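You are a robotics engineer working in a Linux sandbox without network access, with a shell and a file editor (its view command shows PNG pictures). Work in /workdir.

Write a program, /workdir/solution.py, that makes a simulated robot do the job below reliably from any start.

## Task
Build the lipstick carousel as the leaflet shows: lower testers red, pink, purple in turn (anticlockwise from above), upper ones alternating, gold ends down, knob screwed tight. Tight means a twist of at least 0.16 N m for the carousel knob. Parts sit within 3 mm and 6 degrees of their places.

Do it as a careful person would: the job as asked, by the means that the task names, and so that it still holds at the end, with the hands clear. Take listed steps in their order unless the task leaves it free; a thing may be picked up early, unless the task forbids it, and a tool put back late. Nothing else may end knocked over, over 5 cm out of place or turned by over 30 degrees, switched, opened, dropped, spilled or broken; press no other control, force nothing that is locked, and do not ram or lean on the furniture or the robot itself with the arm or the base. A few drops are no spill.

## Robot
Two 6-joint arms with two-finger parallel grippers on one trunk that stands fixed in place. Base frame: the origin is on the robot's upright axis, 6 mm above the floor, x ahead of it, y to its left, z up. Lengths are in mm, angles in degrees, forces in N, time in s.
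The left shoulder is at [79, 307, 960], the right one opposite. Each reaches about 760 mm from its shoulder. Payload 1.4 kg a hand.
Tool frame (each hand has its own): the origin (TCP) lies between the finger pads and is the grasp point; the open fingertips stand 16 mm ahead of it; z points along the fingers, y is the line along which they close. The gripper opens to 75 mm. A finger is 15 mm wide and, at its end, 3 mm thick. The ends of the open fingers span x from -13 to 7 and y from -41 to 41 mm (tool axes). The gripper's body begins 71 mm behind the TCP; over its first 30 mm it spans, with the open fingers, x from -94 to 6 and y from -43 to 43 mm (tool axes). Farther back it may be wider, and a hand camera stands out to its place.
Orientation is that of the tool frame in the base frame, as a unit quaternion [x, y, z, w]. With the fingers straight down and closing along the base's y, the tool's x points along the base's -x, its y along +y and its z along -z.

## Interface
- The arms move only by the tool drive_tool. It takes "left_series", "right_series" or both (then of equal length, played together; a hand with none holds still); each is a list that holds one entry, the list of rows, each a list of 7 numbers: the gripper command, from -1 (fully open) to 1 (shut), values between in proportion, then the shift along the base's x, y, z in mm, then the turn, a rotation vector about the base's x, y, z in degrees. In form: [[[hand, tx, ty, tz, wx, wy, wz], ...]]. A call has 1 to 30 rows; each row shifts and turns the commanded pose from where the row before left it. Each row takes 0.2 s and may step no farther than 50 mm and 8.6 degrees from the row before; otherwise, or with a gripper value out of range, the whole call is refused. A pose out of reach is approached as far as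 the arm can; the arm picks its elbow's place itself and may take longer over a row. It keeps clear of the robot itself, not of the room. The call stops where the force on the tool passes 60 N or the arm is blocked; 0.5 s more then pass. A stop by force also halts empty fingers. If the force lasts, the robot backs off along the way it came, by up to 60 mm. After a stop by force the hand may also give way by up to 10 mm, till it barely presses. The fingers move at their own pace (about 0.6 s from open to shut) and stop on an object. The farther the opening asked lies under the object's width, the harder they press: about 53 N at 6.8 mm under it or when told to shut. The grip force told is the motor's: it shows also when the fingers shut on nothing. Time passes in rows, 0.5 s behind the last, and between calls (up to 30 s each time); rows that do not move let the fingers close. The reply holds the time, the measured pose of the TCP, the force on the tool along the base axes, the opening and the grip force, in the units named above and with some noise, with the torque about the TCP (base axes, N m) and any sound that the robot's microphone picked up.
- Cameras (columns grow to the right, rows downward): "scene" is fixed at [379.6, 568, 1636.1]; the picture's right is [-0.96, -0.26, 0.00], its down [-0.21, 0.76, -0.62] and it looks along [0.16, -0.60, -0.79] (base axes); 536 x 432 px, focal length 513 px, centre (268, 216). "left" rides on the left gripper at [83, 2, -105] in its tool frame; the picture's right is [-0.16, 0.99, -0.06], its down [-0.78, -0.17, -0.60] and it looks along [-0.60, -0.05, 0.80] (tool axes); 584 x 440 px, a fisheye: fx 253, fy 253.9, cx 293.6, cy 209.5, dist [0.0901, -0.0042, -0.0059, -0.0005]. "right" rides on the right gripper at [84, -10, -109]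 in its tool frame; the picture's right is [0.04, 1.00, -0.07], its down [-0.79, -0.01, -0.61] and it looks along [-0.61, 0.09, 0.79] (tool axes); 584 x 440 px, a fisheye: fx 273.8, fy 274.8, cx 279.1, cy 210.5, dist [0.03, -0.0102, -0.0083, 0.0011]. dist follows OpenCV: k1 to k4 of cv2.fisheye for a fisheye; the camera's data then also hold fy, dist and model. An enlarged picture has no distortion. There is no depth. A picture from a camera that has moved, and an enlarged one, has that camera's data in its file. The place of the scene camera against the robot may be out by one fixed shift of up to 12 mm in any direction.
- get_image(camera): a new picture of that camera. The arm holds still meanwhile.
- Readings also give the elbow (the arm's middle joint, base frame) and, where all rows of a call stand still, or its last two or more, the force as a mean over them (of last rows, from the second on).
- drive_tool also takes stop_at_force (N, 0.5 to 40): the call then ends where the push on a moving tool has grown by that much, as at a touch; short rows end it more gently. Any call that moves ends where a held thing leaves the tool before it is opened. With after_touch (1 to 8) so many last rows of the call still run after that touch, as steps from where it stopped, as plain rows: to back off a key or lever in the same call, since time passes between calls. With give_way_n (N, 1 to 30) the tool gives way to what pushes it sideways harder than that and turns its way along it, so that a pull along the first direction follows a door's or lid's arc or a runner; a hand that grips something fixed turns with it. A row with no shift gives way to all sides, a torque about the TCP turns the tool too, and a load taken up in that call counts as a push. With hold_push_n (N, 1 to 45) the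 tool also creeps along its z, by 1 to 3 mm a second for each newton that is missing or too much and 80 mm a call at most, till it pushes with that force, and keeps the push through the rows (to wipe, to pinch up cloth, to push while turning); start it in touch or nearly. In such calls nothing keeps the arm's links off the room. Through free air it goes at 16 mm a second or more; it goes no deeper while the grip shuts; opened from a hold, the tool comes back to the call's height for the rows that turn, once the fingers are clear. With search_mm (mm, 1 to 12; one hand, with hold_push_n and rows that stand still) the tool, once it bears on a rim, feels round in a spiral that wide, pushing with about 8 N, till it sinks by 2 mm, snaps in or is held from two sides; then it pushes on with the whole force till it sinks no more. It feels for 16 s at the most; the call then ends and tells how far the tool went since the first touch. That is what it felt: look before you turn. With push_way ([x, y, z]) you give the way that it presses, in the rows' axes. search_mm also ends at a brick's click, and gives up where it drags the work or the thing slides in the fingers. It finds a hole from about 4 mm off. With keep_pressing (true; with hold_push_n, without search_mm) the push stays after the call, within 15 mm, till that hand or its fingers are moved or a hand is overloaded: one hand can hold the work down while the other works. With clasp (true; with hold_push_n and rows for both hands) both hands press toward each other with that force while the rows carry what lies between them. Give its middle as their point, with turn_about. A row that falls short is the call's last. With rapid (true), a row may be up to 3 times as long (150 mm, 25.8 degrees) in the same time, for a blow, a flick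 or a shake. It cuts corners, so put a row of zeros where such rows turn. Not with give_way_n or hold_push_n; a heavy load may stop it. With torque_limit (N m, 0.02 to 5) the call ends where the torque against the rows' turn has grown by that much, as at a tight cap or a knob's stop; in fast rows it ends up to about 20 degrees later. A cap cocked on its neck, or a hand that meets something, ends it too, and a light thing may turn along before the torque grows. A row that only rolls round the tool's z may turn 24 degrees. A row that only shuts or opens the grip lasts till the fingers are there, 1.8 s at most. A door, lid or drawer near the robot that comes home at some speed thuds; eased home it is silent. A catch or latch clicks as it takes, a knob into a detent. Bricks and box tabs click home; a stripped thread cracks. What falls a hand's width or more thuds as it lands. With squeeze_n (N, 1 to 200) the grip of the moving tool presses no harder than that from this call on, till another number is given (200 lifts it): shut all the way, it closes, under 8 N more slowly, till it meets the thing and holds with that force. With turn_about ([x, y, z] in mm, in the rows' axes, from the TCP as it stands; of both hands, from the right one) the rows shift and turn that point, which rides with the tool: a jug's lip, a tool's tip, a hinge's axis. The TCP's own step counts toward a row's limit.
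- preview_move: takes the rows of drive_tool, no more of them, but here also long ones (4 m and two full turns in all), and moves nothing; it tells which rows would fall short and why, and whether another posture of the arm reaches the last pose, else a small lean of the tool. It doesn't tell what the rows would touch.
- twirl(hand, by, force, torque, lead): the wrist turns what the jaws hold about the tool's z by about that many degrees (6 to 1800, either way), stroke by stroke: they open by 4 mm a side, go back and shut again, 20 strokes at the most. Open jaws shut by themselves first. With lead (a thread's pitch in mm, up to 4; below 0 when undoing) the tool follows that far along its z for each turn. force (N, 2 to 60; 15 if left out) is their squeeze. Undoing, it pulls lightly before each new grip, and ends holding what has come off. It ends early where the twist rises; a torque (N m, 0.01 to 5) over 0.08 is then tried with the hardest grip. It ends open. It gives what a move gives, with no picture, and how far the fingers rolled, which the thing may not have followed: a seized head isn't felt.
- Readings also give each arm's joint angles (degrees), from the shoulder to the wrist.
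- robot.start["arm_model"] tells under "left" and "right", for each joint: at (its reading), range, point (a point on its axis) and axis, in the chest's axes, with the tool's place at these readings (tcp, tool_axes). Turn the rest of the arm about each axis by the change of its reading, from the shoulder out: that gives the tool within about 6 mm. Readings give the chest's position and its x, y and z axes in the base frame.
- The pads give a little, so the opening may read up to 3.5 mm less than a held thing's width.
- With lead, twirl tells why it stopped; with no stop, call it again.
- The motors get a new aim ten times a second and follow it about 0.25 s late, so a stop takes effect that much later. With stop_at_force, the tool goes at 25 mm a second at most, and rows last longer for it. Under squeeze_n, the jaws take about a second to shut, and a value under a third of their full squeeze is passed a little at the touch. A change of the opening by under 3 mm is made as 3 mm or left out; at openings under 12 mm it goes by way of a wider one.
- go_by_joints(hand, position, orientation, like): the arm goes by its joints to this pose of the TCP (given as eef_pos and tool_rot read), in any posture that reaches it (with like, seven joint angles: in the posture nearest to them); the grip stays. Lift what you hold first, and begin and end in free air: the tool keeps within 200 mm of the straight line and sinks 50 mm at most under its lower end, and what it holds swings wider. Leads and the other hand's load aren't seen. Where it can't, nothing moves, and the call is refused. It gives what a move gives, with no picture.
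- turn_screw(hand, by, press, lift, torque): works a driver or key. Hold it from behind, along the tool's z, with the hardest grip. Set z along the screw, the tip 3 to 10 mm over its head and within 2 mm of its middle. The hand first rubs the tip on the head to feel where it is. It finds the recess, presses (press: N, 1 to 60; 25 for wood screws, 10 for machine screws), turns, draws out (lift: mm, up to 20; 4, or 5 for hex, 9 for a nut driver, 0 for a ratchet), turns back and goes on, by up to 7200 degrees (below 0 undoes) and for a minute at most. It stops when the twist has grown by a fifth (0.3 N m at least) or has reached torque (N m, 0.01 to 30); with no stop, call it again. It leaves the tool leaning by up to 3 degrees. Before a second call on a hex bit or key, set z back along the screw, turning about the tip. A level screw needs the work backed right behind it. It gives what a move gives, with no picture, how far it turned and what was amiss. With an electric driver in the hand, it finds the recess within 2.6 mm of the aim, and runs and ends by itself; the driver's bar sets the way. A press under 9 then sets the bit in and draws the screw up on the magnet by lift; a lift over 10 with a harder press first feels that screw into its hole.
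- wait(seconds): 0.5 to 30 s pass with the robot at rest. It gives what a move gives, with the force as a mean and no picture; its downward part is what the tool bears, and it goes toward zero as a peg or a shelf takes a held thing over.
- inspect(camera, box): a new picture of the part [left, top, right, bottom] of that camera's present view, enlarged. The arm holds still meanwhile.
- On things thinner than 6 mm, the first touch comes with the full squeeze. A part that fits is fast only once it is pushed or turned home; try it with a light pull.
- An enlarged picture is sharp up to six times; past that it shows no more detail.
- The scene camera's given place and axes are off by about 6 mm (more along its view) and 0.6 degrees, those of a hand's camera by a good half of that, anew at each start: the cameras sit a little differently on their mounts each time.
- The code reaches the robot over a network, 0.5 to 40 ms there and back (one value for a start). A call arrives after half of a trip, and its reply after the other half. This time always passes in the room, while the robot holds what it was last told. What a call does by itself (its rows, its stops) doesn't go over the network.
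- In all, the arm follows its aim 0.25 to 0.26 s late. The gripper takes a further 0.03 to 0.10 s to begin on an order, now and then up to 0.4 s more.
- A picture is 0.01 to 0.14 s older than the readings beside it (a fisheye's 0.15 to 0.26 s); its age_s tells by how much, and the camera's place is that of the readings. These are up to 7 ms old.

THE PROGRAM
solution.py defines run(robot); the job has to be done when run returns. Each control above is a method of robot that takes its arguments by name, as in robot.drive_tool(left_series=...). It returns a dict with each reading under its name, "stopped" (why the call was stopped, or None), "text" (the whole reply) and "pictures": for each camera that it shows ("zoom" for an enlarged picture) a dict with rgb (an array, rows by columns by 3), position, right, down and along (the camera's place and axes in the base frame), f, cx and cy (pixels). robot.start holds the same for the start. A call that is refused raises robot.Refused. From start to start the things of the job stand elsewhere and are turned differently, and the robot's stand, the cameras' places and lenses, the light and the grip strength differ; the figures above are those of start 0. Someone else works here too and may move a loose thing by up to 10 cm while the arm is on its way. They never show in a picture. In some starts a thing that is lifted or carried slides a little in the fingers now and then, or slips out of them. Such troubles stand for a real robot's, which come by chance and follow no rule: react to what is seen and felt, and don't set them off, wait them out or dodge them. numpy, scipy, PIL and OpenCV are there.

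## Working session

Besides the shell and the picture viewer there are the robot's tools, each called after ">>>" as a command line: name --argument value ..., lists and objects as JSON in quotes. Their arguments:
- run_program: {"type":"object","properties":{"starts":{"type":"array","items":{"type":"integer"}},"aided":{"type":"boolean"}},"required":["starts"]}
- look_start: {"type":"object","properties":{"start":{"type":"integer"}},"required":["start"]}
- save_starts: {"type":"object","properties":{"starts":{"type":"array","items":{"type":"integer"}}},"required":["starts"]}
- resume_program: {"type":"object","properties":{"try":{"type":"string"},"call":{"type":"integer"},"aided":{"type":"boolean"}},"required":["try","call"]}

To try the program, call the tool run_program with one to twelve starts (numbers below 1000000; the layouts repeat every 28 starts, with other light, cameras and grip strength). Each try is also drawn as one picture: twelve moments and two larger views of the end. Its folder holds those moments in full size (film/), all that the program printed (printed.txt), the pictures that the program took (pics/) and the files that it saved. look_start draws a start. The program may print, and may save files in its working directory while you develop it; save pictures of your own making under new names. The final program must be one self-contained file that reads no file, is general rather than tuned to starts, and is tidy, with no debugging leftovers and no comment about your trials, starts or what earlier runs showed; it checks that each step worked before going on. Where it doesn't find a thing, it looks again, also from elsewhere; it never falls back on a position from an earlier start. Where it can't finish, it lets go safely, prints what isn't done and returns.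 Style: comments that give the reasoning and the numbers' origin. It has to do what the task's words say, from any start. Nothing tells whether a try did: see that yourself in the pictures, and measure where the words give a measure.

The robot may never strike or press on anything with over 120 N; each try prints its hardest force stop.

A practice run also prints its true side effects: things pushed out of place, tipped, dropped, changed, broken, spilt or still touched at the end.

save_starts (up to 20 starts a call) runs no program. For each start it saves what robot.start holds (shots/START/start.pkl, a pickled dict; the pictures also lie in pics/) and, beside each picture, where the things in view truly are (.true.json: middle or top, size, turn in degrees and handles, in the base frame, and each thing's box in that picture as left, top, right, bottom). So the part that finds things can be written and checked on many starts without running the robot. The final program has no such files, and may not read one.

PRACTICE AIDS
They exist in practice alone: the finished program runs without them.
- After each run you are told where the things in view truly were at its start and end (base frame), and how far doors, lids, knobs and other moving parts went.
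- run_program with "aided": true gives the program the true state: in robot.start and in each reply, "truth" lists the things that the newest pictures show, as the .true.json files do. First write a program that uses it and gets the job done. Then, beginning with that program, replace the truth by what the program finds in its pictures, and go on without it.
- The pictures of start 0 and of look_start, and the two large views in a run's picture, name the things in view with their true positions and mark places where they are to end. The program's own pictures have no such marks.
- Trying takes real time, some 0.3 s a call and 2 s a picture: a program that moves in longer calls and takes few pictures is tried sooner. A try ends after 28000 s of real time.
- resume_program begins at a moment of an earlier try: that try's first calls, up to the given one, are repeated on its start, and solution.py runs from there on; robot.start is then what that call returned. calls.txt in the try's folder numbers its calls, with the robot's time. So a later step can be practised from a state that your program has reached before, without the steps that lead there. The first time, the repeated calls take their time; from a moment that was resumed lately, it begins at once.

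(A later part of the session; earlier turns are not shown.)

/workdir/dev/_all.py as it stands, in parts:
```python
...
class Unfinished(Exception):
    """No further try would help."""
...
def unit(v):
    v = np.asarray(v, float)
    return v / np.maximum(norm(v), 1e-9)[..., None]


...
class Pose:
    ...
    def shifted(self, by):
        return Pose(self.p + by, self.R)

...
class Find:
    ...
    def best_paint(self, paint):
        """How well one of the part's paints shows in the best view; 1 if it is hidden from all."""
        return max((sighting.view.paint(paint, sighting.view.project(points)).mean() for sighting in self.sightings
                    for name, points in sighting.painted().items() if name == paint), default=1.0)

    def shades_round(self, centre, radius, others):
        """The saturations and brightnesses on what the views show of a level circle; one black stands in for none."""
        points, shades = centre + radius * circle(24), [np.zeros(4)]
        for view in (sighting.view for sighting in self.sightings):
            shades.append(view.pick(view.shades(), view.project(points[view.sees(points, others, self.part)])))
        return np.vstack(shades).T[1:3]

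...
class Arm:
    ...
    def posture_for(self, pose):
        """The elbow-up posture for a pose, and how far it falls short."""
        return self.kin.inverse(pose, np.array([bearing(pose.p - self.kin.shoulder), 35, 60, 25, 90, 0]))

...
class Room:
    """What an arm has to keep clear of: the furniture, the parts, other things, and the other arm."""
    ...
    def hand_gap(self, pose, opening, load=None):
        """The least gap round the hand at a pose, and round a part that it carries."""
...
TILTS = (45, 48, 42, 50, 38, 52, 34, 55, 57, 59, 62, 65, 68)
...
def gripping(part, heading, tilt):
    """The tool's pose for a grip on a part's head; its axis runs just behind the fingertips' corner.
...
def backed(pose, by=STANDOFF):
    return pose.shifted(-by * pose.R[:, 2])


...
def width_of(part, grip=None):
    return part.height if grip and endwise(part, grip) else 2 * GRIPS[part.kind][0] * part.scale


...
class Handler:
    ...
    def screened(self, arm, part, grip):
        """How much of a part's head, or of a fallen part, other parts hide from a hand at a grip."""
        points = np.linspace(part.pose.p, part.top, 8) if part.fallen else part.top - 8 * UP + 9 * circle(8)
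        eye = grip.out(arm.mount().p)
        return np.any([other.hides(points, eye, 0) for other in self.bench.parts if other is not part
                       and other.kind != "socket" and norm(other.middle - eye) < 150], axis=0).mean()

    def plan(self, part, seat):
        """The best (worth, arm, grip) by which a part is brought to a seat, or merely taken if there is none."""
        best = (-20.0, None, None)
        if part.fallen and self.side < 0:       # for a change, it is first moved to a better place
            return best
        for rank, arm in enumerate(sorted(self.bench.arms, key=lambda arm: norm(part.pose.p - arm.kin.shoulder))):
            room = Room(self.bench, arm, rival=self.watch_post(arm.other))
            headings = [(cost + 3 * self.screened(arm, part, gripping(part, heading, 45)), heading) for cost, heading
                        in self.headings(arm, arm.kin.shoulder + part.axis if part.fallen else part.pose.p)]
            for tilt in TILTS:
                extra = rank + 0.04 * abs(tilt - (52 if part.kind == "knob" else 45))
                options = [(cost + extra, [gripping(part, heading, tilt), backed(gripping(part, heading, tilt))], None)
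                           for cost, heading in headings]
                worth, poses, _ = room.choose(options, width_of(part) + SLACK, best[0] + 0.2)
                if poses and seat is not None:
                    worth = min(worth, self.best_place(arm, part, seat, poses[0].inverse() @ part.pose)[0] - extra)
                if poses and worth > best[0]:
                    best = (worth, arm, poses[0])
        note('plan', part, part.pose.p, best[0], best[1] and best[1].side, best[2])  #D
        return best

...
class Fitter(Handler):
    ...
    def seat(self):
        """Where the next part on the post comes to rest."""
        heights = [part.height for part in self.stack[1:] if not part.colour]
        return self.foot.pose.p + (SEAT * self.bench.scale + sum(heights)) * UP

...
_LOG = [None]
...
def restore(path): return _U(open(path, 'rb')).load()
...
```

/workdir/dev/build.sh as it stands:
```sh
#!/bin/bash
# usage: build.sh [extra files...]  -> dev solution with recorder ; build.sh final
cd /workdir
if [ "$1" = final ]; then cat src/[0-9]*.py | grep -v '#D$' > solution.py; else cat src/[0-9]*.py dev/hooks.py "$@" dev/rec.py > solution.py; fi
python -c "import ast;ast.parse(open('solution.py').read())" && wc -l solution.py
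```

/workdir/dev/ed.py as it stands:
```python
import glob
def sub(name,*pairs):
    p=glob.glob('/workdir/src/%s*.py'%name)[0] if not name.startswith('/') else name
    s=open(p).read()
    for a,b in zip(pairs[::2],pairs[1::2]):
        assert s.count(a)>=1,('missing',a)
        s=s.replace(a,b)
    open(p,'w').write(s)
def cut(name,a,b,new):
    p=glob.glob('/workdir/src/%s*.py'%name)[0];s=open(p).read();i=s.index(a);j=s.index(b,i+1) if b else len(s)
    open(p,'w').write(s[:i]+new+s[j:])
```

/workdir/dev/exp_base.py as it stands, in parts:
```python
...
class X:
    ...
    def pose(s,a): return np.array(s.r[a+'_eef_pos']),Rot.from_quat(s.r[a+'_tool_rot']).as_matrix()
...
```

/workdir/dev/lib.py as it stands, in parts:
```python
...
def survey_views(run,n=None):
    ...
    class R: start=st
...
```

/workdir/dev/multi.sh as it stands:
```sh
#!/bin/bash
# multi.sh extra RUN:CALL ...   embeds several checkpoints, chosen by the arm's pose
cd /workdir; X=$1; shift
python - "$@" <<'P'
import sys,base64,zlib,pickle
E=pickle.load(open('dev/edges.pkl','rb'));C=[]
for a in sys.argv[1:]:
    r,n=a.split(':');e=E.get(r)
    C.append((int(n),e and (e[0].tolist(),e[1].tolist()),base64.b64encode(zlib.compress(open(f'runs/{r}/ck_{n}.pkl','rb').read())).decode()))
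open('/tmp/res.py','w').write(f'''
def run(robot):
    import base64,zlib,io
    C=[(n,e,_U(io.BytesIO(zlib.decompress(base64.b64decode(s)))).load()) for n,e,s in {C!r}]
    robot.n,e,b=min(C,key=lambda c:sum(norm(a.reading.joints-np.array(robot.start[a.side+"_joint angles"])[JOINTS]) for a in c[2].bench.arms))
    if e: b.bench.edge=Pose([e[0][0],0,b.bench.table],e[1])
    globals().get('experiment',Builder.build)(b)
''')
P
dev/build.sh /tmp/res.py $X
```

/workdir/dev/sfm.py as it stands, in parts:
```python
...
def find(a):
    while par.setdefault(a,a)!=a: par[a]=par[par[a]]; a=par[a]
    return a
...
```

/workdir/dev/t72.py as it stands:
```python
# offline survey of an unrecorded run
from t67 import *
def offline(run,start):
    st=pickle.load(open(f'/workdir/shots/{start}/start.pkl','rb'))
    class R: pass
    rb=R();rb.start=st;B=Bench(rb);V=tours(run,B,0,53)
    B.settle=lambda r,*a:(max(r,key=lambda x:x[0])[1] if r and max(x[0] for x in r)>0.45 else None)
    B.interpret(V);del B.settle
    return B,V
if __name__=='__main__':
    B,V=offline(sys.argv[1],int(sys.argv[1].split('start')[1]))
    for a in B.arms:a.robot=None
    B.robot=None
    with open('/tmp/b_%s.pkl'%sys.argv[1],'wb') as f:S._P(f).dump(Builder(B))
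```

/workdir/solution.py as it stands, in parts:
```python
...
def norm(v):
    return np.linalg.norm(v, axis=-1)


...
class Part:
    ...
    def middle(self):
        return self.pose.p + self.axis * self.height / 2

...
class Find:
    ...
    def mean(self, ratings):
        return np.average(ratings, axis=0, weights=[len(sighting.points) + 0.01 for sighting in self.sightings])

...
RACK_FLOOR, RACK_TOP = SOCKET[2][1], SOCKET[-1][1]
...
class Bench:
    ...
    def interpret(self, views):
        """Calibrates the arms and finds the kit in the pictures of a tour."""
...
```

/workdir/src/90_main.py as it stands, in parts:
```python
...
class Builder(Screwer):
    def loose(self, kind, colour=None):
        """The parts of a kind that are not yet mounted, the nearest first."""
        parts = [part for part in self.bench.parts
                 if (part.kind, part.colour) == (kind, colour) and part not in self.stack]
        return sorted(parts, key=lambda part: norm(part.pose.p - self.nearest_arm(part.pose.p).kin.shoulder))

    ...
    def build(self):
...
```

View /workdir/dev/a.png

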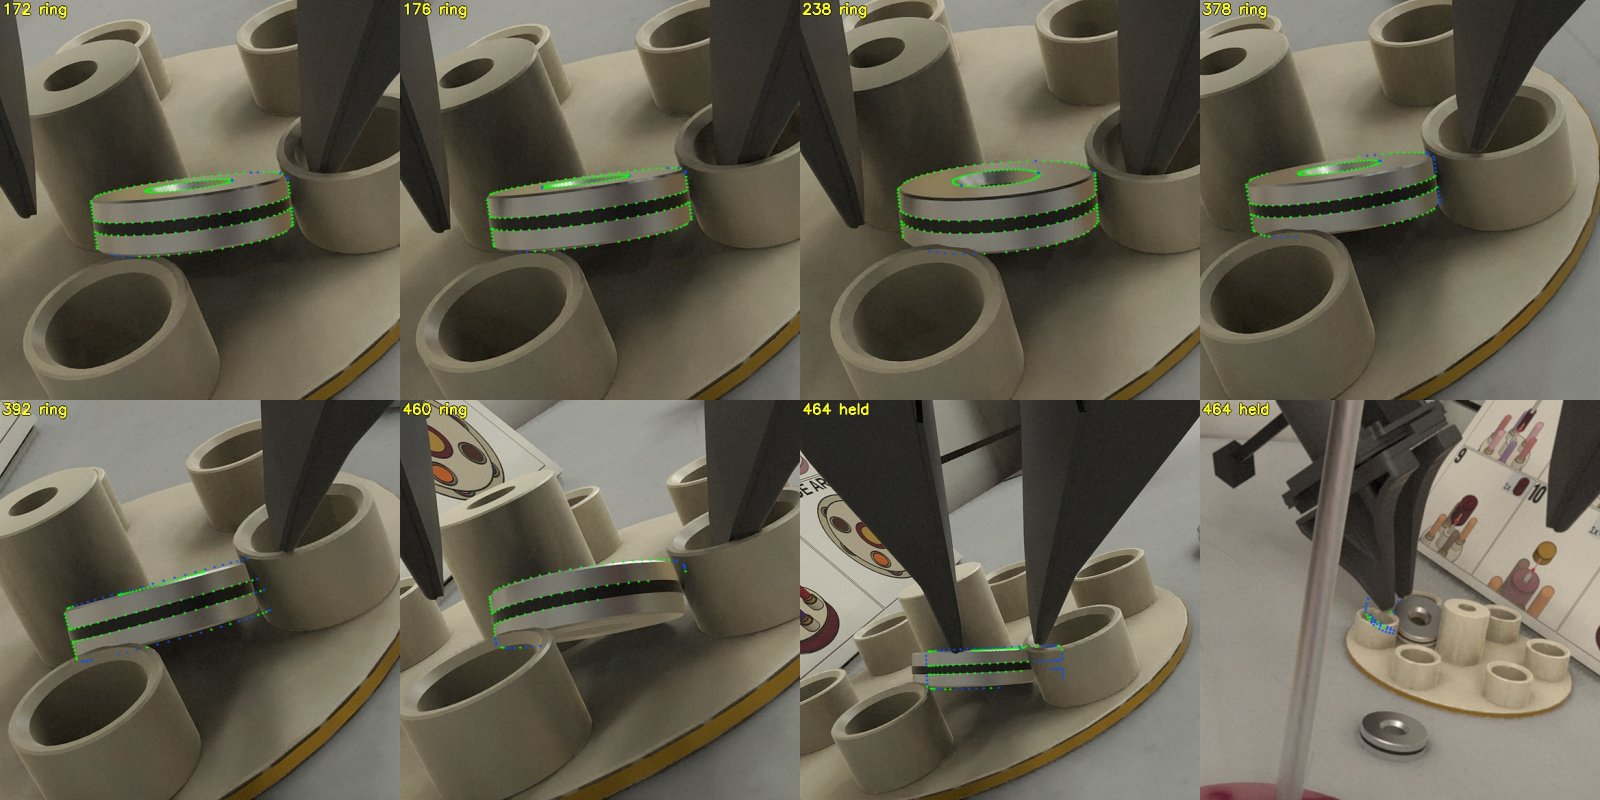

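```bash
cd /workdir/dev; cat > t75.py <<'E'
from lib import *
b=restore('/workdir/runs/057_start161/ck_166.pkl');B=b.bench;p=b.part
print(p.middle,p.axis,b.loose('large plate')[0].pose.p)
arm=B.left;room=Room(B,arm,[p]);o=[]
for h in range(-180,180,8):
  for tilt in range(-40,70,10):
    for up in (0,2,4):
      for fw in (-4,0,4):
        g=gripping(p,h,tilt);g=g.shifted(up*p.axis+fw*unit(np.cross(g.R[:,1],p.axis)))
        gap=min(room.hand_gap(g,width_of(p)+s) for s in (0,4,8))
        if gap>-0.5: o.append((round(gap,1),h,tilt,up,fw,round(float(arm.posture_for(g)[1]),1),round(float(B.right.posture_for(g)[1]),1)))
print(len(o));print([tuple(map(float,x)) for x in sorted(o)[::-1] if min(x[-2:])<0.3][:40])
E
python t75.py
```

```text
[630.15 244.13 763.73] [-0.02 -0.51  0.86] [656.78 221.3  744.81]
410
[(3.3, -4.0, 40.0, 4.0, 0.0, 0.0, 77.0), (3.3, -12.0, 30.0, 4.0, 0.0, 0.0, 100.0), (2.8, -4.0, 30.0, 4.0, -4.0, 0.0, 92.0), (2.8, -12.0, 30.0, 2.0, 0.0, 0.0, 100.6), (2.7, -20.0, 30.0, 4.0, 4.0, 0.0, 108.0), (2.5, -20.0, 30.0, 2.0, 4.0, 0.0, 108.6), (2.4, 108.0, -20.0, 0.0, 4.0, 0.0, 177.9), (2.4, 100.0, -40.0, 4.0, 4.0, 0.0, 230.2), (2.4, -12.0, 40.0, 4.0, 4.0, 0.0, 87.5), (2.3, 108.0, -40.0, 2.0, 4.0, 0.0, 213.5), (2.3, -12.0, 40.0, 2.0, 4.0, 0.0, 88.1), (2.2, 4.0, 40.0, 4.0, -4.0, 0.0, 67.1), (2.1, 108.0, -30.0, 2.0, 4.0, 0.0, 195.0), (2.1, -20.0, 30.0, 0.0, 4.0, 0.0, 109.2), (2.0, -4.0, 40.0, 2.0, 0.0, 0.0, 77.7), (1.9, 12.0, 40.0, 4.0, -4.0, 0.0, 61.0), (1.9, 4.0, 50.0, 4.0, 0.0, 0.0, 54.0), (1.8, -4.0, 30.0, 2.0, -4.0, 0.0, 92.7), (1.8, -12.0, 30.0, 0.0, 0.0, 0.0, 101.2), (1.7, 108.0, -20.0, 2.0, 4.0, 0.0, 177.4), (1.7, 108.0, -30.0, 0.0, 4.0, 0.0, 195.6), (1.7, 12.0, 40.0, 2.0, -4.0, 0.0, 61.7), (1.7, 4.0, 30.0, 4.0, -4.0, 0.0, 87.0), (1.6, -20.0, 40.0, 4.0, 4.0,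 0.0, 96.7), (1.6, -28.0, 30.0, 4.0, 4.0, 0.0, 114.4), (1.5, -12.0, 40.0, 0.0, 4.0, 0.0, 88.8), (1.4, 12.0, 40.0, 0.0, -4.0, 0.0, 62.5), (1.4, 4.0, 30.0, 2.0, -4.0, 0.0, 87.6), (1.4, -4.0, 50.0, 4.0, 4.0, 0.0, 65.8), (1.2, 100.0, -40.0, 4.0, 0.0, 0.0, 228.4), (1.2, -4.0, 50.0, 2.0, 4.0, 0.0, 66.5), (1.1, 108.0, -30.0, 4.0, 4.0, 0.0, 194.5), (1.1, 108.0, -40.0, 4.0, 4.0, 0.0, 212.9), (1.1, -20.0, 30.0, 4.0, 0.0, 0.0, 106.3), (1.0, 108.0, -20.0, 4.0, 4.0, 0.0, 176.8), (1.0, 4.0, 40.0, 4.0, 0.0, 0.0, 69.8), (1.0, 4.0, 30.0, 0.0, -4.0, 0.0, 88.3), (1.0, -12.0, 40.0, 4.0, 0.0, 0.0, 85.5), (0.9, 116.0, -40.0, 0.0, 4.0, 0.0, 195.9), (0.9, 4.0, 40.0, 2.0, 0.0, 0.0, 70.5)]
```

```bash
cd /workdir; cat > /tmp/e.py <<'E'
import sys;sys.path.insert(0,'/workdir/dev')
from ed import *
sub('80','''            headings = [(cost + 3 * self.screened(arm, part, gripping(part, heading, 45)), heading) for cost, heading
                        in self.headings(arm, arm.kin.shoulder + part.axis if part.fallen else part.pose.p)]
            for tilt in TILTS:
                extra = rank + 0.04 * abs(tilt - (52 if part.kind == "knob" else 45))
                options = [(cost + extra, [gripping(part, heading, tilt), backed(gripping(part, heading, tilt))], None)
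                           for cost, heading in headings]
''','''            aims = [part.pose.p] * int(part.lean < 45) + [arm.kin.shoulder + part.axis] * int(part.fallen)
            headings = [(cost + 3 * self.screened(arm, part, gripping(part, heading, 45)), heading)
                        for aim in aims for cost, heading in self.headings(arm, aim)]
            for tilt in TILTS:
                extra = rank + 0.04 * abs(tilt - (52 if part.kind == "knob" else 45))
                options = [(cost + extra, gripping(part, heading, tilt)) for cost, heading in headings]
                # What a part leans on, such as a cup's wall, must not come between the fingers with it.
                options = [(cost, [grip, backed(grip)], None) for cost, grip in options
                           if not part.askew or room.hand_gap(grip, width_of(part) + 3) > 0]
''')
E
python /tmp/e.py; cd dev; cat > t77.py <<'E'
from lib import *
for n in (166,177,239,329):
    b=restore('/workdir/runs/057_start161/ck_%d.pkl'%n);B=b.bench;p=b.part
    for b.side in (0,24): 
        b.plan(p,b.seat());w,a,g=b.plan(p,None)
        if a: print([round(Room(B,a,[p]).hand_gap(g,width_of(p)+s),1) for s in (0,3,6,8,11,14)])
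E
python t77.py
```

```text
 plan ring [630.24 246.42 759.82] -20.00 None None
 plan ring [630.24 246.42 759.82] 0.93 left <[624.6 237.4 774.7] h3.4 t47.8>
[np.float64(0.4), np.float64(0.4), np.float64(1.2), np.float64(1.2), np.float64(1.2), np.float64(1.2)]
 plan ring [630.24 246.42 759.82] -20.00 None None
 plan ring [630.24 246.42 759.82] 0.69 left <[624.6 237.4 774.7] h3.4 t47.8>
[np.float64(0.4), np.float64(0.4), np.float64(1.2), np.float64(1.2), np.float64(1.2), np.float64(1.2)]
 plan ring [637.10 244.36 756.06] -20.00 None None
 plan ring [637.10 244.36 756.06] -20.00 None None
 plan ring [637.10 244.36 756.06] -20.00 None None
 plan ring [637.10 244.36 756.06] -20.00 None None
 plan ring [637.84 240.97 756.41] 0.17 left <[631.2 233.1 771.3] h2.4 t50.9>
 plan ring [637.84 240.97 756.41] 0.17 left <[631.2 233.1 771.3] h2.4 t50.9>
[np.float64(0.7), np.float64(0.7), np.float64(0.4), np.float64(0.4), np.float64(0.4), np.float64(0.6)]
 plan ring [637.84 240.97 756.41] -0.07 left <[631.2 233.1 771.3] h2.4 t50.9>
 plan ring [637.84 240.97 756.41] -0.07 left <[631.2 233.1 771.3] h2.4 t50.9>
[np.float64(0.7), np.float64(0.7), np.float64(0.4), np.float64(0.4), np.float64(0.4), np.float64(0.6)]
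 plan ring [637.69 238.92 756.88] -20.00 None None
 plan ring [637.69 238.92 756.88] -2.07 left <[635.6 230.7 773.5] h-20.1 t24.5>
[np.float64(0.5), np.float64(0.5), np.float64(0.9), np.float64(0.5), np.float64(0.5), np.float64(0.5)]
 plan ring [637.69 238.92 756.88] -20.00 None None
 plan ring [637.69 238.92 756.88] -1.35 left <[635.6 230.7 773.5] h-20.1 t24.5>
[np.float64(0.5), np.float64(0.5), np.float64(0.9), np.float64(0.5), np.float64(0.5), np.float64(0.5)]
```

```bash
cd /workdir; cat > dev/x_wedge2.py <<'E'

def experiment(b):
    step,rec=Builder.step,Builder.recover
    def r(self,t,n):
        if n>=2: raise Unfinished('dev stop')
        return rec(self,t,n)
    Builder.recover=r
    Builder.step=lambda s: step(s) or len(s.stack)>1
    b.build();print('mounted',b.stack[-1])
E
dev/multi.sh dev/x_wedge2.py 057_start161:166
```

```text
2818 solution.py
```

>>> resume_program --try "057_start161" --call 166

```text
start 161: the program ran to its end; ended at 396 s after 51 calls; force stops 0; side effects: none; picture: runs/058_start161/film.png
truly, at the start (base frame, mm): carousel foot middle [542.0, -20.0, 855.0], turned -92.0 degrees; thrust ring middle [643.0, 91.0, 749.0], turned -126.0 degrees; thrust ring middle [596.0, 313.0, 749.0], turned -108.0 degrees; large carousel plate middle [658.0, 224.0, 762.0], turned -68.0 degrees; spacer tube middle [505.0, 347.0, 770.0], turned -90.0 degrees; small carousel plate middle [439.0, 175.0, 762.0], turned -101.0 degrees; sign drum middle [752.0, -115.0, 768.0], turned -93.0 degrees; red lipstick tester middle [434.0, -310.0, 784.0], turned -73.0 degrees; pink lipstick tester middle [493.0, -285.0, 784.0], turned 165.0 degrees; purple lipstick tester middle [477.0, -189.0, 784.0], turned 70.0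 degrees; red lipstick tester middle [522.0, -204.0, 784.0], turned 20.0 degrees; pink lipstick tester middle [463.0, -229.0, 784.0], turned -42.0 degrees; purple lipstick tester middle [464.0, -366.0, 784.0], turned -178.0 degrees; orange lipstick tester middle [507.0, -245.0, 784.0], turned 84.0 degrees; brown lipstick tester middle [449.0, -270.0, 784.0], turned -35.0 degrees; orange lipstick tester middle [420.0, -351.0, 784.0], turned -26.0 degrees
truly, at the end (base frame, mm): carousel foot middle [542.0, -20.0, 855.0], turned -92.0 degrees; thrust ring middle [643.0, 91.0, 749.0], turned -126.0 degrees; thrust ring middle [542.0, -20.0, 767.0], turned 87.0 degrees; large carousel plate middle [656.0, 223.0, 762.0], turned -67.0 degrees; spacer tube middle [505.0, 347.0, 770.0], turned -90.0 degrees; small carousel plate middle [439.0, 175.0, 762.0], turned -101.0 degrees; sign drum middle [752.0, -115.0, 768.0], turned -93.0 degrees; red lipstick tester middle [434.0, -310.0, 784.0], turned -73.0 degrees; pink lipstick tester middle [493.0, -285.0, 784.0], turned 165.0 degrees; purple lipstick tester middle [477.0, -189.0, 784.0], turned 70.0 degrees; red lipstick tester middle [522.0, -204.0, 784.0], turned 20.0 degrees; pink lipstick tester middle [463.0, -229.0, 784.0], turned -42.0 degrees; purple lipstick tester middle [464.0, -366.0, 784.0], turned -178.0 degrees; orange lipstick tester middle [507.0, -245.0, 784.0], turned 84.0 degrees; brown lipstick tester middle [449.0, -270.0, 784.0], turned -35.0 degrees; orange lipstick tester middle [420.0, -351.0, 784.0], turned -26.0 degrees
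mounted ring
real 145 cpu 22 MB 185
```

```bash
cd /workdir/dev; cat > t78.py <<'E'
from t72 import *
S._LOG[0]=False
_p=Bench.plausibility
def p(self,find,others):
    w=_p(self,find,others)
    if find.part.colour and find.score>0.5 and w<0.97: print('   ',find.part,find.part.middle.round(),'%.2f x %.2f'%(find.score,w))
    return w
Bench.plausibility=p
for RUN in sys.argv[1:]:
    st,B,V=survey_views(RUN,18);B.settle=lambda r,*a:(max(r,key=lambda x:x[0])[1] if r and max(x[0] for x in r)>0.45 else None);B.interpret(V)
    f=sorted(glob.glob(f'/workdir/runs/{RUN}/ck_*.pkl'),key=lambda s:int(s.split('_')[-1][:-4]))[0];old=restore(f).bench.parts
    print(RUN,'worst',max(min(norm(p.pose.p-q.pose.p) for q in B.parts if str(q)==str(p)) for p in old).round(1),flush=True)
E
python t78.py 053_start113 053_start119 035_start112 035_start114 036_start120 > /tmp/o1 2>&1 & python t78.py 053_start122 053_start137 035_start115 035_start117 036_start124 > /tmp/o2 2>&1; wait; cat /tmp/o1 /tmp/o2
cd ..; dev/build.sh final; awk 'length>120' solution.py; grep -n "note(\|check(\|show(\|#D\|checkpoint" solution.py; python -m pyflakes solution.py 2>&1 | head; cp solution.py final_v5.py; diff final_v4.py final_v5.py
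```

```text
053_start113 worst 0.0
053_start119 worst 0.0
035_start112 worst 0.7
035_start114 worst 0.2
    red tester [ 434. -348.  781.] 0.73 x 0.97
036_start120 worst 0.5
053_start122 worst 1.5
053_start137 worst 0.0
    red tester [ 455. -319.  783.] 0.64 x 0.83
    red tester [ 456. -319.  783.] 0.66 x 0.83
    red tester [ 508. -284.  782.] 0.51 x 0.97
    brown tester [ 455. -318.  782.] 0.62 x 0.95
035_start115 worst 0.8
035_start117 worst 0.4
    pink tester [ 515. -268.  773.] 0.66 x 0.74
    orange tester [ 523. -223.  773.] 0.51 x 0.71
    pink tester [ 515. -268.  773.] 0.66 x 0.74
036_start124 worst 0.6
2679 solution.py
python3.13: No module named pyflakes
462a463,467
>     @property
>     def askew(self):
>         """Whether it rests neither on an end nor on its side; wide pictures tell a tester's lean less well."""
>         return self.fallen and abs(wrap(self.lean, 90)) > (18 if self.colour else 10)
> 
923a929,940
>     def best_paint(self, paint):
>         """How well one of the part's paints shows in the best view; 1 if it is hidden from all."""
>         return max((sighting.view.paint(paint, sighting.view.project(points)).mean() for sighting in self.sightings
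>                     for name, points in sighting.painted().items() if name == paint), default=1.0)
> 
>     def shades_round(self, centre, radius, others):
>         """The saturations and brightnesses on what the views show of a level circle; one black stands in for none."""
>         points, shades = centre + radius * circle(24), [np.zeros(4)]
>         for view in (sighting.view for sighting in self.sightings):
>             shades.append(view.pick(view.shades(), view.project(points[view.sees(points, others, self.part)])))
>         return np.vstack(shades).T[1:3]
> 
1428c1445
<         return places
---
>         return places[self.prop_gaps(part, places, others) < 1.6 * part.reach] if part.askew else places
1436,1441c1453,1470
<     def bareness(self, find, others):
<         """How much of what shows right round a find is grey; a print on a box has no counter round it."""
<         points = np.r_[find.part.middle[:2], self.table] + (find.part.reach + 6) * circle(24)
<         shades = [view.pick(view.shades(), view.project(points[view.sees(points, others, find.part)]))[:, 1]
<                   for view in (sighting.view for sighting in find.sightings)]
<         return np.mean(np.concatenate([[0], *shades]) < 0.25)
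---
>     def prop_gaps(self, part, points, others):
>         """How far points are from what a part may lean on: a tester on anything, a shorter part on the discs."""
>         props = others + [other for other in self.parts if other.kind == "socket"]
>         return np.min([prop.distance(points) for prop in props if part.colour or prop.radius > 50], axis=0)
> 
>     def plausibility(self, find, others):
>         """From 0 to 1, against look-alikes: other goods have the caps' colours, and the leaflet shows the kit."""
>         part = find.part
>         if part.askew and self.prop_gaps(part, part.cloud(), others).min() > 5:
>             return 0.0
>         if not part.colour:     # a print on a box has no grey counter round it
>             saturation, _ = find.shades_round(np.r_[part.middle[:2], self.table], part.reach + 6, others)
>             return min(1.0, 0.4 + np.mean(saturation < 0.25)) * (0.92 if part.fallen else 1.0)
>         worth = min(1.0, 0.6 + 2 * find.best_paint("gold"))
>         if part.sunk > 0 and part.pose.p[2] < self.table + RACK_TOP / 2:        # the rack's floor is dark
>             saturation, brightness = find.shades_round(part.pose.p, 18, others)
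>             worth *= 1 - np.mean((saturation < 0.25) & (brightness > 0.6))
>         return worth
1446,1448c1475
<         score = find.score * (1.0 if part.colour else min(1.0, 0.4 + self.bareness(find, others)))
<         if find.part.fallen and not part.colour:        # only a tester is long enough to lean on something
<             score *= 0.92 * (abs(wrap(find.part.lean, 90)) < 10)
---
>         score = find.score * self.plausibility(find, others)
1571,1572c1598,1599
<         leans = {"tester": (0, 90, 50), "knob": (0, 90, 180)}.get(part.kind, [0] if len(part.shape.cups) else (0, 90))
<         for lean, floor in itertools.product(leans, floors):
---
>         leans = {"tester": (0, 90, 50), "knob": (0, 90, 180), "ring": (0, 90, 25)}.get(part.kind, (0, 90))
>         for lean, floor in itertools.product([0] if len(part.shape.cups) else leans, floors):
1893,1894c1920,1922
<             headings = [(cost + 3 * self.screened(arm, part, gripping(part, heading, 45)), heading) for cost, heading
<                         in self.headings(arm, arm.kin.shoulder + part.axis if part.fallen else part.pose.p)]
---
>             aims = [part.pose.p] * int(part.lean < 45) + [arm.kin.shoulder + part.axis] * int(part.fallen)
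>             headings = [(cost + 3 * self.screened(arm, part, gripping(part, heading, 45)), heading)
>                         for aim in aims for cost, heading in self.headings(arm, aim)]
1897,1898c1925,1928
<                 options = [(cost + extra, [gripping(part, heading, tilt), backed(gripping(part, heading, tilt))], None)
<                            for cost, heading in headings]
---
>                 options = [(cost + extra, gripping(part, heading, tilt)) for cost, heading in headings]
>                 # What a part leans on, such as a cup's wall, must not come between the fingers with it.
>                 options = [(cost, [grip, backed(grip)], None) for cost, grip in options
>                            if not part.askew or room.hand_gap(grip, width_of(part) + 3) > 0]
2468,2470c2498,2501
<         """A ring that the carousel would cut off later goes on first."""
<         rings = self.loose("ring")
<         return [ring for ring in rings if not self.side and self.worth_later(ring) <= 0] or rings
---
>         """A ring that has dropped onto the large plate goes on first, else one that the carousel would cut off."""
>         rings, plate = self.loose("ring"), self.loose("large plate")[0]
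>         return ([ring for ring in rings if norm(ring.middle - plate.pose.p) < plate.radius + 10]
>                 or [ring for ring in rings if not self.side and self.worth_later(ring) <= 0] or rings)
```

```bash
cd /workdir; cat > /tmp/e.py <<'E'
import sys;sys.path.insert(0,'/workdir/dev')
from ed import *
sub('60','''        worth = min(1.0, 0.6 + 2 * find.best_paint("gold"))
        if part.sunk > 0 and part.pose.p[2] < self.table + RACK_TOP / 2:        # the rack's floor is dark
            saturation, brightness = find.shades_round(part.pose.p, 18, others)
            worth *= 1 - np.mean((saturation < 0.25) & (brightness > 0.6))
        return worth
''','''        if part.sunk > 0 and part.pose.p[2] < self.table + RACK_TOP / 2:        # the rack's floor is dark
            saturation, brightness = find.shades_round(part.pose.p, 18, others)
            return 1 - np.mean((saturation < 0.25) & (brightness > 0.6))
        return min(1.0, 0.6 + 2 * find.best_paint("gold"))      # out of the rack, its gold end shows
''')
E
python /tmp/e.py; cd dev; python t78.py 036_start124 > /tmp/o1 2>&1 & python t78.py 035_start115 > /tmp/o2 2>&1; wait; cat /tmp/o1 /tmp/o2;  python t72.py 054_start159 | grep "brown" | head -12
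cd ..; dev/build.sh final; awk 'length>120' solution.py; grep -n "note(\|check(\|show(\|#D\|checkpoint" solution.py; cp solution.py final_v5.py
```

```text
036_start124 worst 0.6
035_start115 worst 0.5
   candidate brown tester [536.58 -275.99 777.79] 0.13 0.65 0.65
   candidate brown tester [502.84 -465.49 778.13] 0.26 0.64 0.04
   candidate brown tester [483.78 -253.63 778.98] 0.74 0.70 0.70
 search brown tester [483.55 -253.30 746.98]
   candidate brown tester [536.36 -276.63 778.35] 0.45 0.62 0.62
   candidate brown tester [502.84 -465.49 778.13] 0.26 0.64 0.04
   candidate brown tester [767.43 428.07 776.97] 1.27 0.34 0.04
   candidate brown tester [549.38 -482.62 778.43] 0.17 0.44 0.23
   candidate brown tester [814.30 220.96 780.66] 0.60 0.32 0.07
   candidate brown tester [492.32 -221.54 779.11] 0.54 0.26 0.26
 search brown tester [536.42 -276.88 746.35]
   shade brown tester [13.67 0.48 -0.91] [29.03 73.59 479.62 26.67 0.82]
2678 solution.py
```

>>> run_program --starts '[163,164,165,166,167,168]'

```text
start 163: the program ran to its end; ended at 1136 s after 836 calls; force stops 0; side effects: none; picture: runs/059_start163/film.png
truly, at the start (base frame, mm): carousel foot middle [522.0, -6.0, 852.0], turned -87.0 degrees; thrust ring middle [688.0, 27.0, 742.0], turned -66.0 degrees; thrust ring middle [589.0, 319.0, 742.0], turned -102.0 degrees; large carousel plate middle [458.0, 211.0, 757.0], turned -78.0 degrees; spacer tube middle [542.0, 330.0, 764.0], turned -119.0 degrees; small carousel plate middle [670.0, 220.0, 757.0], turned -100.0 degrees; sign drum middle [691.0, -41.0, 762.0], turned -89.0 degrees; red lipstick tester middle [505.0, -263.0, 779.0], turned -140.0 degrees; pink lipstick tester middle [535.0, -205.0, 779.0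], turned -148.0 degrees; purple lipstick tester middle [459.0, -139.0, 779.0], turned 57.0 degrees; red lipstick tester middle [504.0, -122.0, 779.0], turned 25.0 degrees; pink lipstick tester middle [474.0, -180.0, 779.0], turned 46.0 degrees; purple lipstick tester middle [566.0, -288.0, 779.0], turned 63.0 degrees; orange lipstick tester middle [519.0, -163.0, 779.0], turned 121.0 degrees; brown lipstick tester middle [489.0, -222.0, 779.0], turned 36.0 degrees; orange lipstick tester middle [520.0, -305.0, 779.0], turned 93.0 degrees
truly, at the end (base frame, mm): carousel foot middle [521.0, -6.0, 852.0], turned -87.0 degrees; thrust ring middle [521.0, -6.0, 761.0], turned -60.0 degrees; thrust ring middle [522.0, -6.0, 861.0], turned -141.0 degrees; large carousel plate middle [522.0, -6.0, 785.0], turned 137.0 degrees; spacer tube middle [521.0, -6.0, 830.0], turned -156.0 degrees; small carousel plate middle [522.0, -6.0, 885.0], turned 148.0 degrees; sign drum middle [522.0, -5.0, 928.0], turned -78.0 degrees; red lipstick tester middle [482.0, 31.0, 807.0], turned 135.0 degrees; pink lipstick tester middle [470.0, -22.0, 807.0], turned -109.0 degrees; purple lipstick tester middle [535.0, 47.0, 807.0], turned -54.0 degrees; red lipstick tester middle [562.0, -44.0, 807.0], turned 173.0 degrees; pink lipstick tester middle [574.0, 9.0, 807.0], turned -140.0 degrees; purple lipstick tester middle [509.0, -60.0, 807.0], turned -173.0 degrees; orange lipstick tester middle [479.0, -16.0, 907.0], turned 138.0 degrees; brown lipstick tester middle [513.0, 37.0, 907.0], turned -21.0 degrees; orange lipstick tester middle [565.0, 3.0, 907.0], turned -20.0 degrees
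The carousel is built; the knob sits 2.0 mm over the drum and holds 0.27 N m.

start 164: the program ran to its end; ended at 1220 s after 870 calls; force stops 0; side effects: none; picture: runs/059_start164/film.png
truly, at the start (base frame, mm): carousel foot middle [516.0, 75.0, 844.0], turned -70.0 degrees; thrust ring middle [697.0, 130.0, 737.0], turned -102.0 degrees; thrust ring middle [638.0, 388.0, 737.0], turned -60.0 degrees; large carousel plate middle [467.0, 236.0, 751.0], turned -84.0 degrees; spacer tube middle [683.0, -67.0, 758.0], turned -70.0 degrees; small carousel plate middle [609.0, 266.0, 751.0], turned -93.0 degrees; sign drum middle [530.0, 416.0, 756.0], turned -137.0 degrees; red lipstick tester middle [463.0, -269.0, 772.0], turned 155.0 degrees; pink lipstick tester middle [522.0, -245.0, 772.0], turned 67.0 degrees; purple lipstick tester middle [509.0, -148.0, 772.0], turned -96.0 degrees; red lipstick tester middle [553.0, -165.0, 772.0], turned 108.0 degrees; pink lipstick tester middle [494.0, -189.0, 772.0], turned 34.0 degrees; purple lipstick tester middle [492.0, -326.0, 772.0], turned 44.0 degrees; orange lipstick tester middle [538.0, -205.0, 772.0], turned -164.0 degrees; brown lipstick tester middle [478.0, -229.0, 772.0], turned 93.0 degrees; orange lipstick tester middle [448.0, -309.0, 772.0], turned 178.0 degrees
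truly, at the end (base frame, mm): carousel foot middle [516.0, 75.0, 844.0], turned -70.0 degrees; thrust ring middle [515.0, 75.0, 852.0], turned -111.0 degrees; thrust ring middle [516.0, 74.0, 755.0], turned -98.0 degrees; large carousel plate middle [516.0, 74.0, 778.0], turned 128.0 degrees; spacer tube middle [515.0, 74.0, 822.0], turned -56.0 degrees; small carousel plate middle [516.0, 75.0, 875.0], turned 156.0 degrees; sign drum middle [516.0, 75.0, 917.0], turned -177.0 degrees; red lipstick tester middle [484.0, 117.0, 800.0], turned 63.0 degrees; pink lipstick tester middle [463.0, 67.0, 800.0], turned 111.0 degrees; purple lipstick tester middle [496.0, 26.0, 800.0], turned -20.0 degrees; red lipstick tester middle [548.0, 32.0, 800.0], turned -137.0 degrees; pink lipstick tester middle [569.0, 81.0, 800.0], turned -154.0 degrees; purple lipstick tester middle [537.0, 123.0, 800.0], turned -41.0 degrees; orange lipstick tester middle [476.0, 59.0, 897.0], turned -135.0 degrees; brown lipstick tester middle [501.0, 115.0, 897.0], turned 32.0 degrees; orange lipstick tester middle [557.0, 90.0, 897.0], turned 55.0 degrees
Trouble: the knob is not seen where it should be.
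The carousel is built; the knob sits 2.1 mm over the drum and holds 0.37 N m.

start 165: the program ran to its end; ended at 1111 s after 808 calls; force stops 0; side effects: none; picture: runs/059_start165/film.png
truly, at the start (base frame, mm): carousel foot middle [534.0, -76.0, 849.0], turned -102.0 degrees; thrust ring middle [663.0, 62.0, 748.0], turned -101.0 degrees; thrust ring middle [602.0, 352.0, 748.0], turned -134.0 degrees; large carousel plate middle [484.0, 158.0, 761.0], turned -108.0 degrees; spacer tube middle [487.0, 278.0, 768.0], turned -71.0 degrees; small carousel plate middle [639.0, 170.0, 761.0], turned -104.0 degrees; sign drum middle [646.0, -99.0, 766.0], turned -88.0 degrees; red lipstick tester middle [419.0, -349.0, 781.0], turned 86.0 degrees; pink lipstick tester middle [471.0, -318.0, 781.0], turned -157.0 degrees; purple lipstick tester middle [444.0, -229.0, 781.0], turned 5.0 degrees; red lipstick tester middle [488.0, -238.0, 781.0], turned 152.0 degrees; pink lipstick tester middle [436.0, -269.0, 781.0], turned -70.0 degrees; purple lipstick tester middle [455.0, -398.0, 781.0], turned -151.0 degrees; orange lipstick tester middle [479.0, -278.0, 781.0], turned 13.0 degrees; brown lipstick tester middle [427.0, -309.0, 781.0], turned 117.0 degrees; orange lipstick tester middle [411.0, -389.0, 781.0], turned -43.0 degrees
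truly, at the end (base frame, mm): carousel foot middle [536.0, -76.0, 849.0], turned -103.0 degrees; thrust ring middle [536.0, -76.0, 857.0], turned -107.0 degrees; thrust ring middle [536.0, -77.0, 765.0], turned 179.0 degrees; large carousel plate middle [536.0, -77.0, 787.0], turned 106.0 degrees; spacer tube middle [536.0, -76.0, 829.0], turned -107.0 degrees; small carousel plate middle [535.0, -77.0, 879.0], turned 166.0 degrees; sign drum middle [536.0, -77.0, 919.0], turned -146.0 degrees; red lipstick tester middle [523.0, -29.0, 808.0], turned -9.0 degrees; pink lipstick tester middle [487.0, -65.0, 808.0], turned -126.0 degrees; purple lipstick tester middle [572.0, -41.0, 808.0], turned -108.0 degrees; red lipstick tester middle [549.0, -126.0, 808.0], turned -113.0 degrees; pink lipstick tester middle [585.0, -90.0, 808.0], turned 97.0 degrees; purple lipstick tester middle [500.0, -113.0, 808.0], turned -60.0 degrees; orange lipstick tester middle [501.0, -98.0, 900.0], turned 36.0 degrees; brown lipstick tester middle [515.0, -41.0, 900.0], turned 87.0 degrees; orange lipstick tester middle [571.0, -56.0, 900.0], turned -138.0 degrees
The carousel is built; the knob sits 2.0 mm over the drum and holds 0.19 N m.

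start 166: the program ran to its end; ended at 1210 s after 822 calls; force stops 0; side effects: none; picture: runs/059_start166/film.png
truly, at the start (base frame, mm): carousel foot middle [560.0, 28.0, 836.0], turned -91.0 degrees; thrust ring middle [714.0, 84.0, 737.0], turned -110.0 degrees; thrust ring middle [588.0, 390.0, 737.0], turned -44.0 degrees; large carousel plate middle [622.0, 295.0, 749.0], turned -90.0 degrees; spacer tube middle [459.0, 377.0, 756.0], turned -74.0 degrees; small carousel plate middle [472.0, 207.0, 749.0], turned -105.0 degrees; sign drum middle [734.0, 8.0, 754.0], turned -122.0 degrees; red lipstick tester middle [490.0, -243.0, 770.0], turned 131.0 degrees; pink lipstick tester middle [544.0, -216.0, 770.0], turned -2.0 degrees; purple lipstick tester middle [524.0, -127.0, 770.0], turned 151.0 degrees; red lipstick tester middle [566.0, -139.0, 770.0], turned -89.0 degrees; pink lipstick tester middle [512.0, -165.0, 770.0], turned -162.0 degrees; purple lipstick tester middle [521.0, -293.0, 770.0], turned -51.0 degrees; orange lipstick tester middle [555.0, -178.0, 770.0], turned -62.0 degrees; brown lipstick tester middle [501.0, -204.0, 770.0], turned 178.0 degrees; orange lipstick tester middle [479.0, -281.0, 770.0], turned -104.0 degrees
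truly, at the end (base frame, mm): carousel foot middle [560.0, 28.0, 836.0], turned -91.0 degrees; thrust ring middle [561.0, 28.0, 845.0], turned -121.0 degrees; thrust ring middle [561.0, 27.0, 754.0], turned -64.0 degrees; large carousel plate middle [561.0, 27.0, 775.0], turned 112.0 degrees; spacer tube middle [560.0, 28.0, 816.0], turned -114.0 degrees; small carousel plate middle [561.0, 28.0, 866.0], turned 152.0 degrees; sign drum middle [560.0, 27.0, 905.0], turned -124.0 degrees; red lipstick tester middle [543.0, 74.0, 795.0], turned 32.0 degrees; pink lipstick tester middle [512.0, 34.0, 795.0], turned 16.0 degrees; purple lipstick tester middle [529.0, -12.0, 795.0], turned -144.0 degrees; red lipstick tester middle [579.0, -20.0, 795.0], turned 16.0 degrees; pink lipstick tester middle [610.0, 20.0, 795.0], turned 25.0 degrees; purple lipstick tester middle [592.0, 66.0, 795.0], turned -151.0 degrees; orange lipstick tester middle [523.0, 16.0, 886.0], turned -43.0 degrees; brown lipstick tester middle [550.0, 66.0, 886.0], turned 118.0 degrees; orange lipstick tester middle [600.0, 39.0, 886.0], turned 129.0 degrees
The carousel is built; the knob sits 1.9 mm over the drum and holds 0.23 N m.

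start 167: the program ran to its end; ended at 1148 s after 879 calls; force stops 0; side effects: none; picture: runs/059_start167/film.png
truly, at the start (base frame, mm): carousel foot middle [555.0, -19.0, 832.0], turned -91.0 degrees; thrust ring middle [676.0, -6.0, 735.0], turned -76.0 degrees; thrust ring middle [654.0, 320.0, 735.0], turned -110.0 degrees; large carousel plate middle [643.0, 217.0, 748.0], turned -75.0 degrees; spacer tube middle [461.0, 275.0, 754.0], turned -120.0 degrees; small carousel plate middle [450.0, 196.0, 748.0], turned -105.0 degrees; sign drum middle [633.0, -133.0, 752.0], turned -134.0 degrees; red lipstick tester middle [456.0, -227.0, 767.0], turned -151.0 degrees; pink lipstick tester middle [505.0, -196.0, 767.0], turned 151.0 degrees; purple lipstick tester middle [477.0, -112.0, 767.0], turned 79.0 degrees; red lipstick tester middle [519.0, -120.0, 767.0], turned 142.0 degrees; pink lipstick tester middle [470.0, -150.0, 767.0], turned 3.0 degrees; purple lipstick tester middle [491.0, -273.0, 767.0], turned 82.0 degrees; orange lipstick tester middle [512.0, -158.0, 767.0], turned -107.0 degrees; brown lipstick tester middle [463.0, -189.0, 767.0], turned -51.0 degrees; orange lipstick tester middle [449.0, -265.0, 767.0], turned -47.0 degrees
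truly, at the end (base frame, mm): carousel foot middle [566.0, -21.0, 832.0], turned -93.0 degrees; thrust ring middle [566.0, -21.0, 752.0], turned 94.0 degrees; thrust ring middle [566.0, -22.0, 840.0], turned -105.0 degrees; large carousel plate middle [566.0, -21.0, 773.0], turned -141.0 degrees; spacer tube middle [566.0, -22.0, 813.0], turned -141.0 degrees; small carousel plate middle [566.0, -22.0, 861.0], turned 143.0 degrees; sign drum middle [566.0, -21.0, 899.0], turned -106.0 degrees; red lipstick tester middle [521.0, -3.0, 792.0], turned 168.0 degrees; pink lipstick tester middle [528.0, -51.0, 792.0], turned 173.0 degrees; purple lipstick tester middle [573.0, -69.0, 792.0], turned 165.0 degrees; red lipstick tester middle [611.0, -40.0, 792.0], turned -79.0 degrees; pink lipstick tester middle [604.0, 8.0, 792.0], turned -107.0 degrees; purple lipstick tester middle [560.0, 27.0, 792.0], turned 51.0 degrees; orange lipstick tester middle [527.0, -27.0, 880.0], turned -96.0 degrees; brown lipstick tester middle [561.0, 17.0, 880.0], turned -138.0 degrees; orange lipstick tester middle [605.0, -17.0, 880.0], turned 177.0 degrees
The carousel is built; the knob sits 2.0 mm over the drum and holds 0.19 N m.

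start 168: the program ran to its end; ended at 1209 s after 889 calls; force stops 0; side effects: none; picture: runs/059_start168/film.png
truly, at the start (base frame, mm): carousel foot middle [533.0, -36.0, 845.0], turned -87.0 degrees; thrust ring middle [674.0, -44.0, 739.0], turned -90.0 degrees; thrust ring middle [703.0, 241.0, 739.0], turned -109.0 degrees; large carousel plate middle [478.0, 149.0, 753.0], turned -77.0 degrees; spacer tube middle [457.0, 265.0, 760.0], turned -95.0 degrees; small carousel plate middle [627.0, 168.0, 753.0], turned -82.0 degrees; sign drum middle [635.0, -180.0, 758.0], turned -122.0 degrees; red lipstick tester middle [410.0, -289.0, 774.0], turned 86.0 degrees; pink lipstick tester middle [466.0, -258.0, 774.0], turned -71.0 degrees; purple lipstick tester middle [441.0, -164.0, 774.0], turned 49.0 degrees; red lipstick tester middle [487.0, -175.0, 774.0], turned -133.0 degrees; pink lipstick tester middle [431.0, -205.0, 774.0], turned -39.0 degrees; purple lipstick tester middle [445.0, -342.0, 774.0], turned -148.0 degrees; orange lipstick tester middle [476.0, -217.0, 774.0], turned -49.0 degrees; brown lipstick tester middle [420.0, -247.0, 774.0], turned 110.0 degrees; orange lipstick tester middle [399.0, -330.0, 774.0], turned 44.0 degrees
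truly, at the end (base frame, mm): carousel foot middle [533.0, -36.0, 845.0], turned -88.0 degrees; thrust ring middle [533.0, -36.0, 854.0], turned -73.0 degrees; thrust ring middle [533.0, -36.0, 757.0], turned -142.0 degrees; large carousel plate middle [533.0, -36.0, 780.0], turned -145.0 degrees; spacer tube middle [533.0, -36.0, 824.0], turned -109.0 degrees; small carousel plate middle [533.0, -36.0, 877.0], turned 115.0 degrees; sign drum middle [533.0, -36.0, 919.0], turned -105.0 degrees; red lipstick tester middle [486.0, -13.0, 802.0], turned 64.0 degrees; pink lipstick tester middle [490.0, -66.0, 802.0], turned -48.0 degrees; purple lipstick tester middle [537.0, -89.0, 802.0], turned 135.0 degrees; red lipstick tester middle [581.0, -60.0, 802.0], turned 43.0 degrees; pink lipstick tester middle [578.0, -7.0, 802.0], turned -157.0 degrees; purple lipstick tester middle [530.0, 17.0, 802.0], turned 110.0 degrees; orange lipstick tester middle [494.0, -21.0, 898.0], turned -28.0 degrees; brown lipstick tester middle [549.0, 4.0, 898.0], turned -12.0 degrees; orange lipstick tester middle [574.0, -52.0, 898.0], turned -144.0 degrees
The carousel is built; the knob sits 1.7 mm over the drum and holds 0.32 N m.
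```

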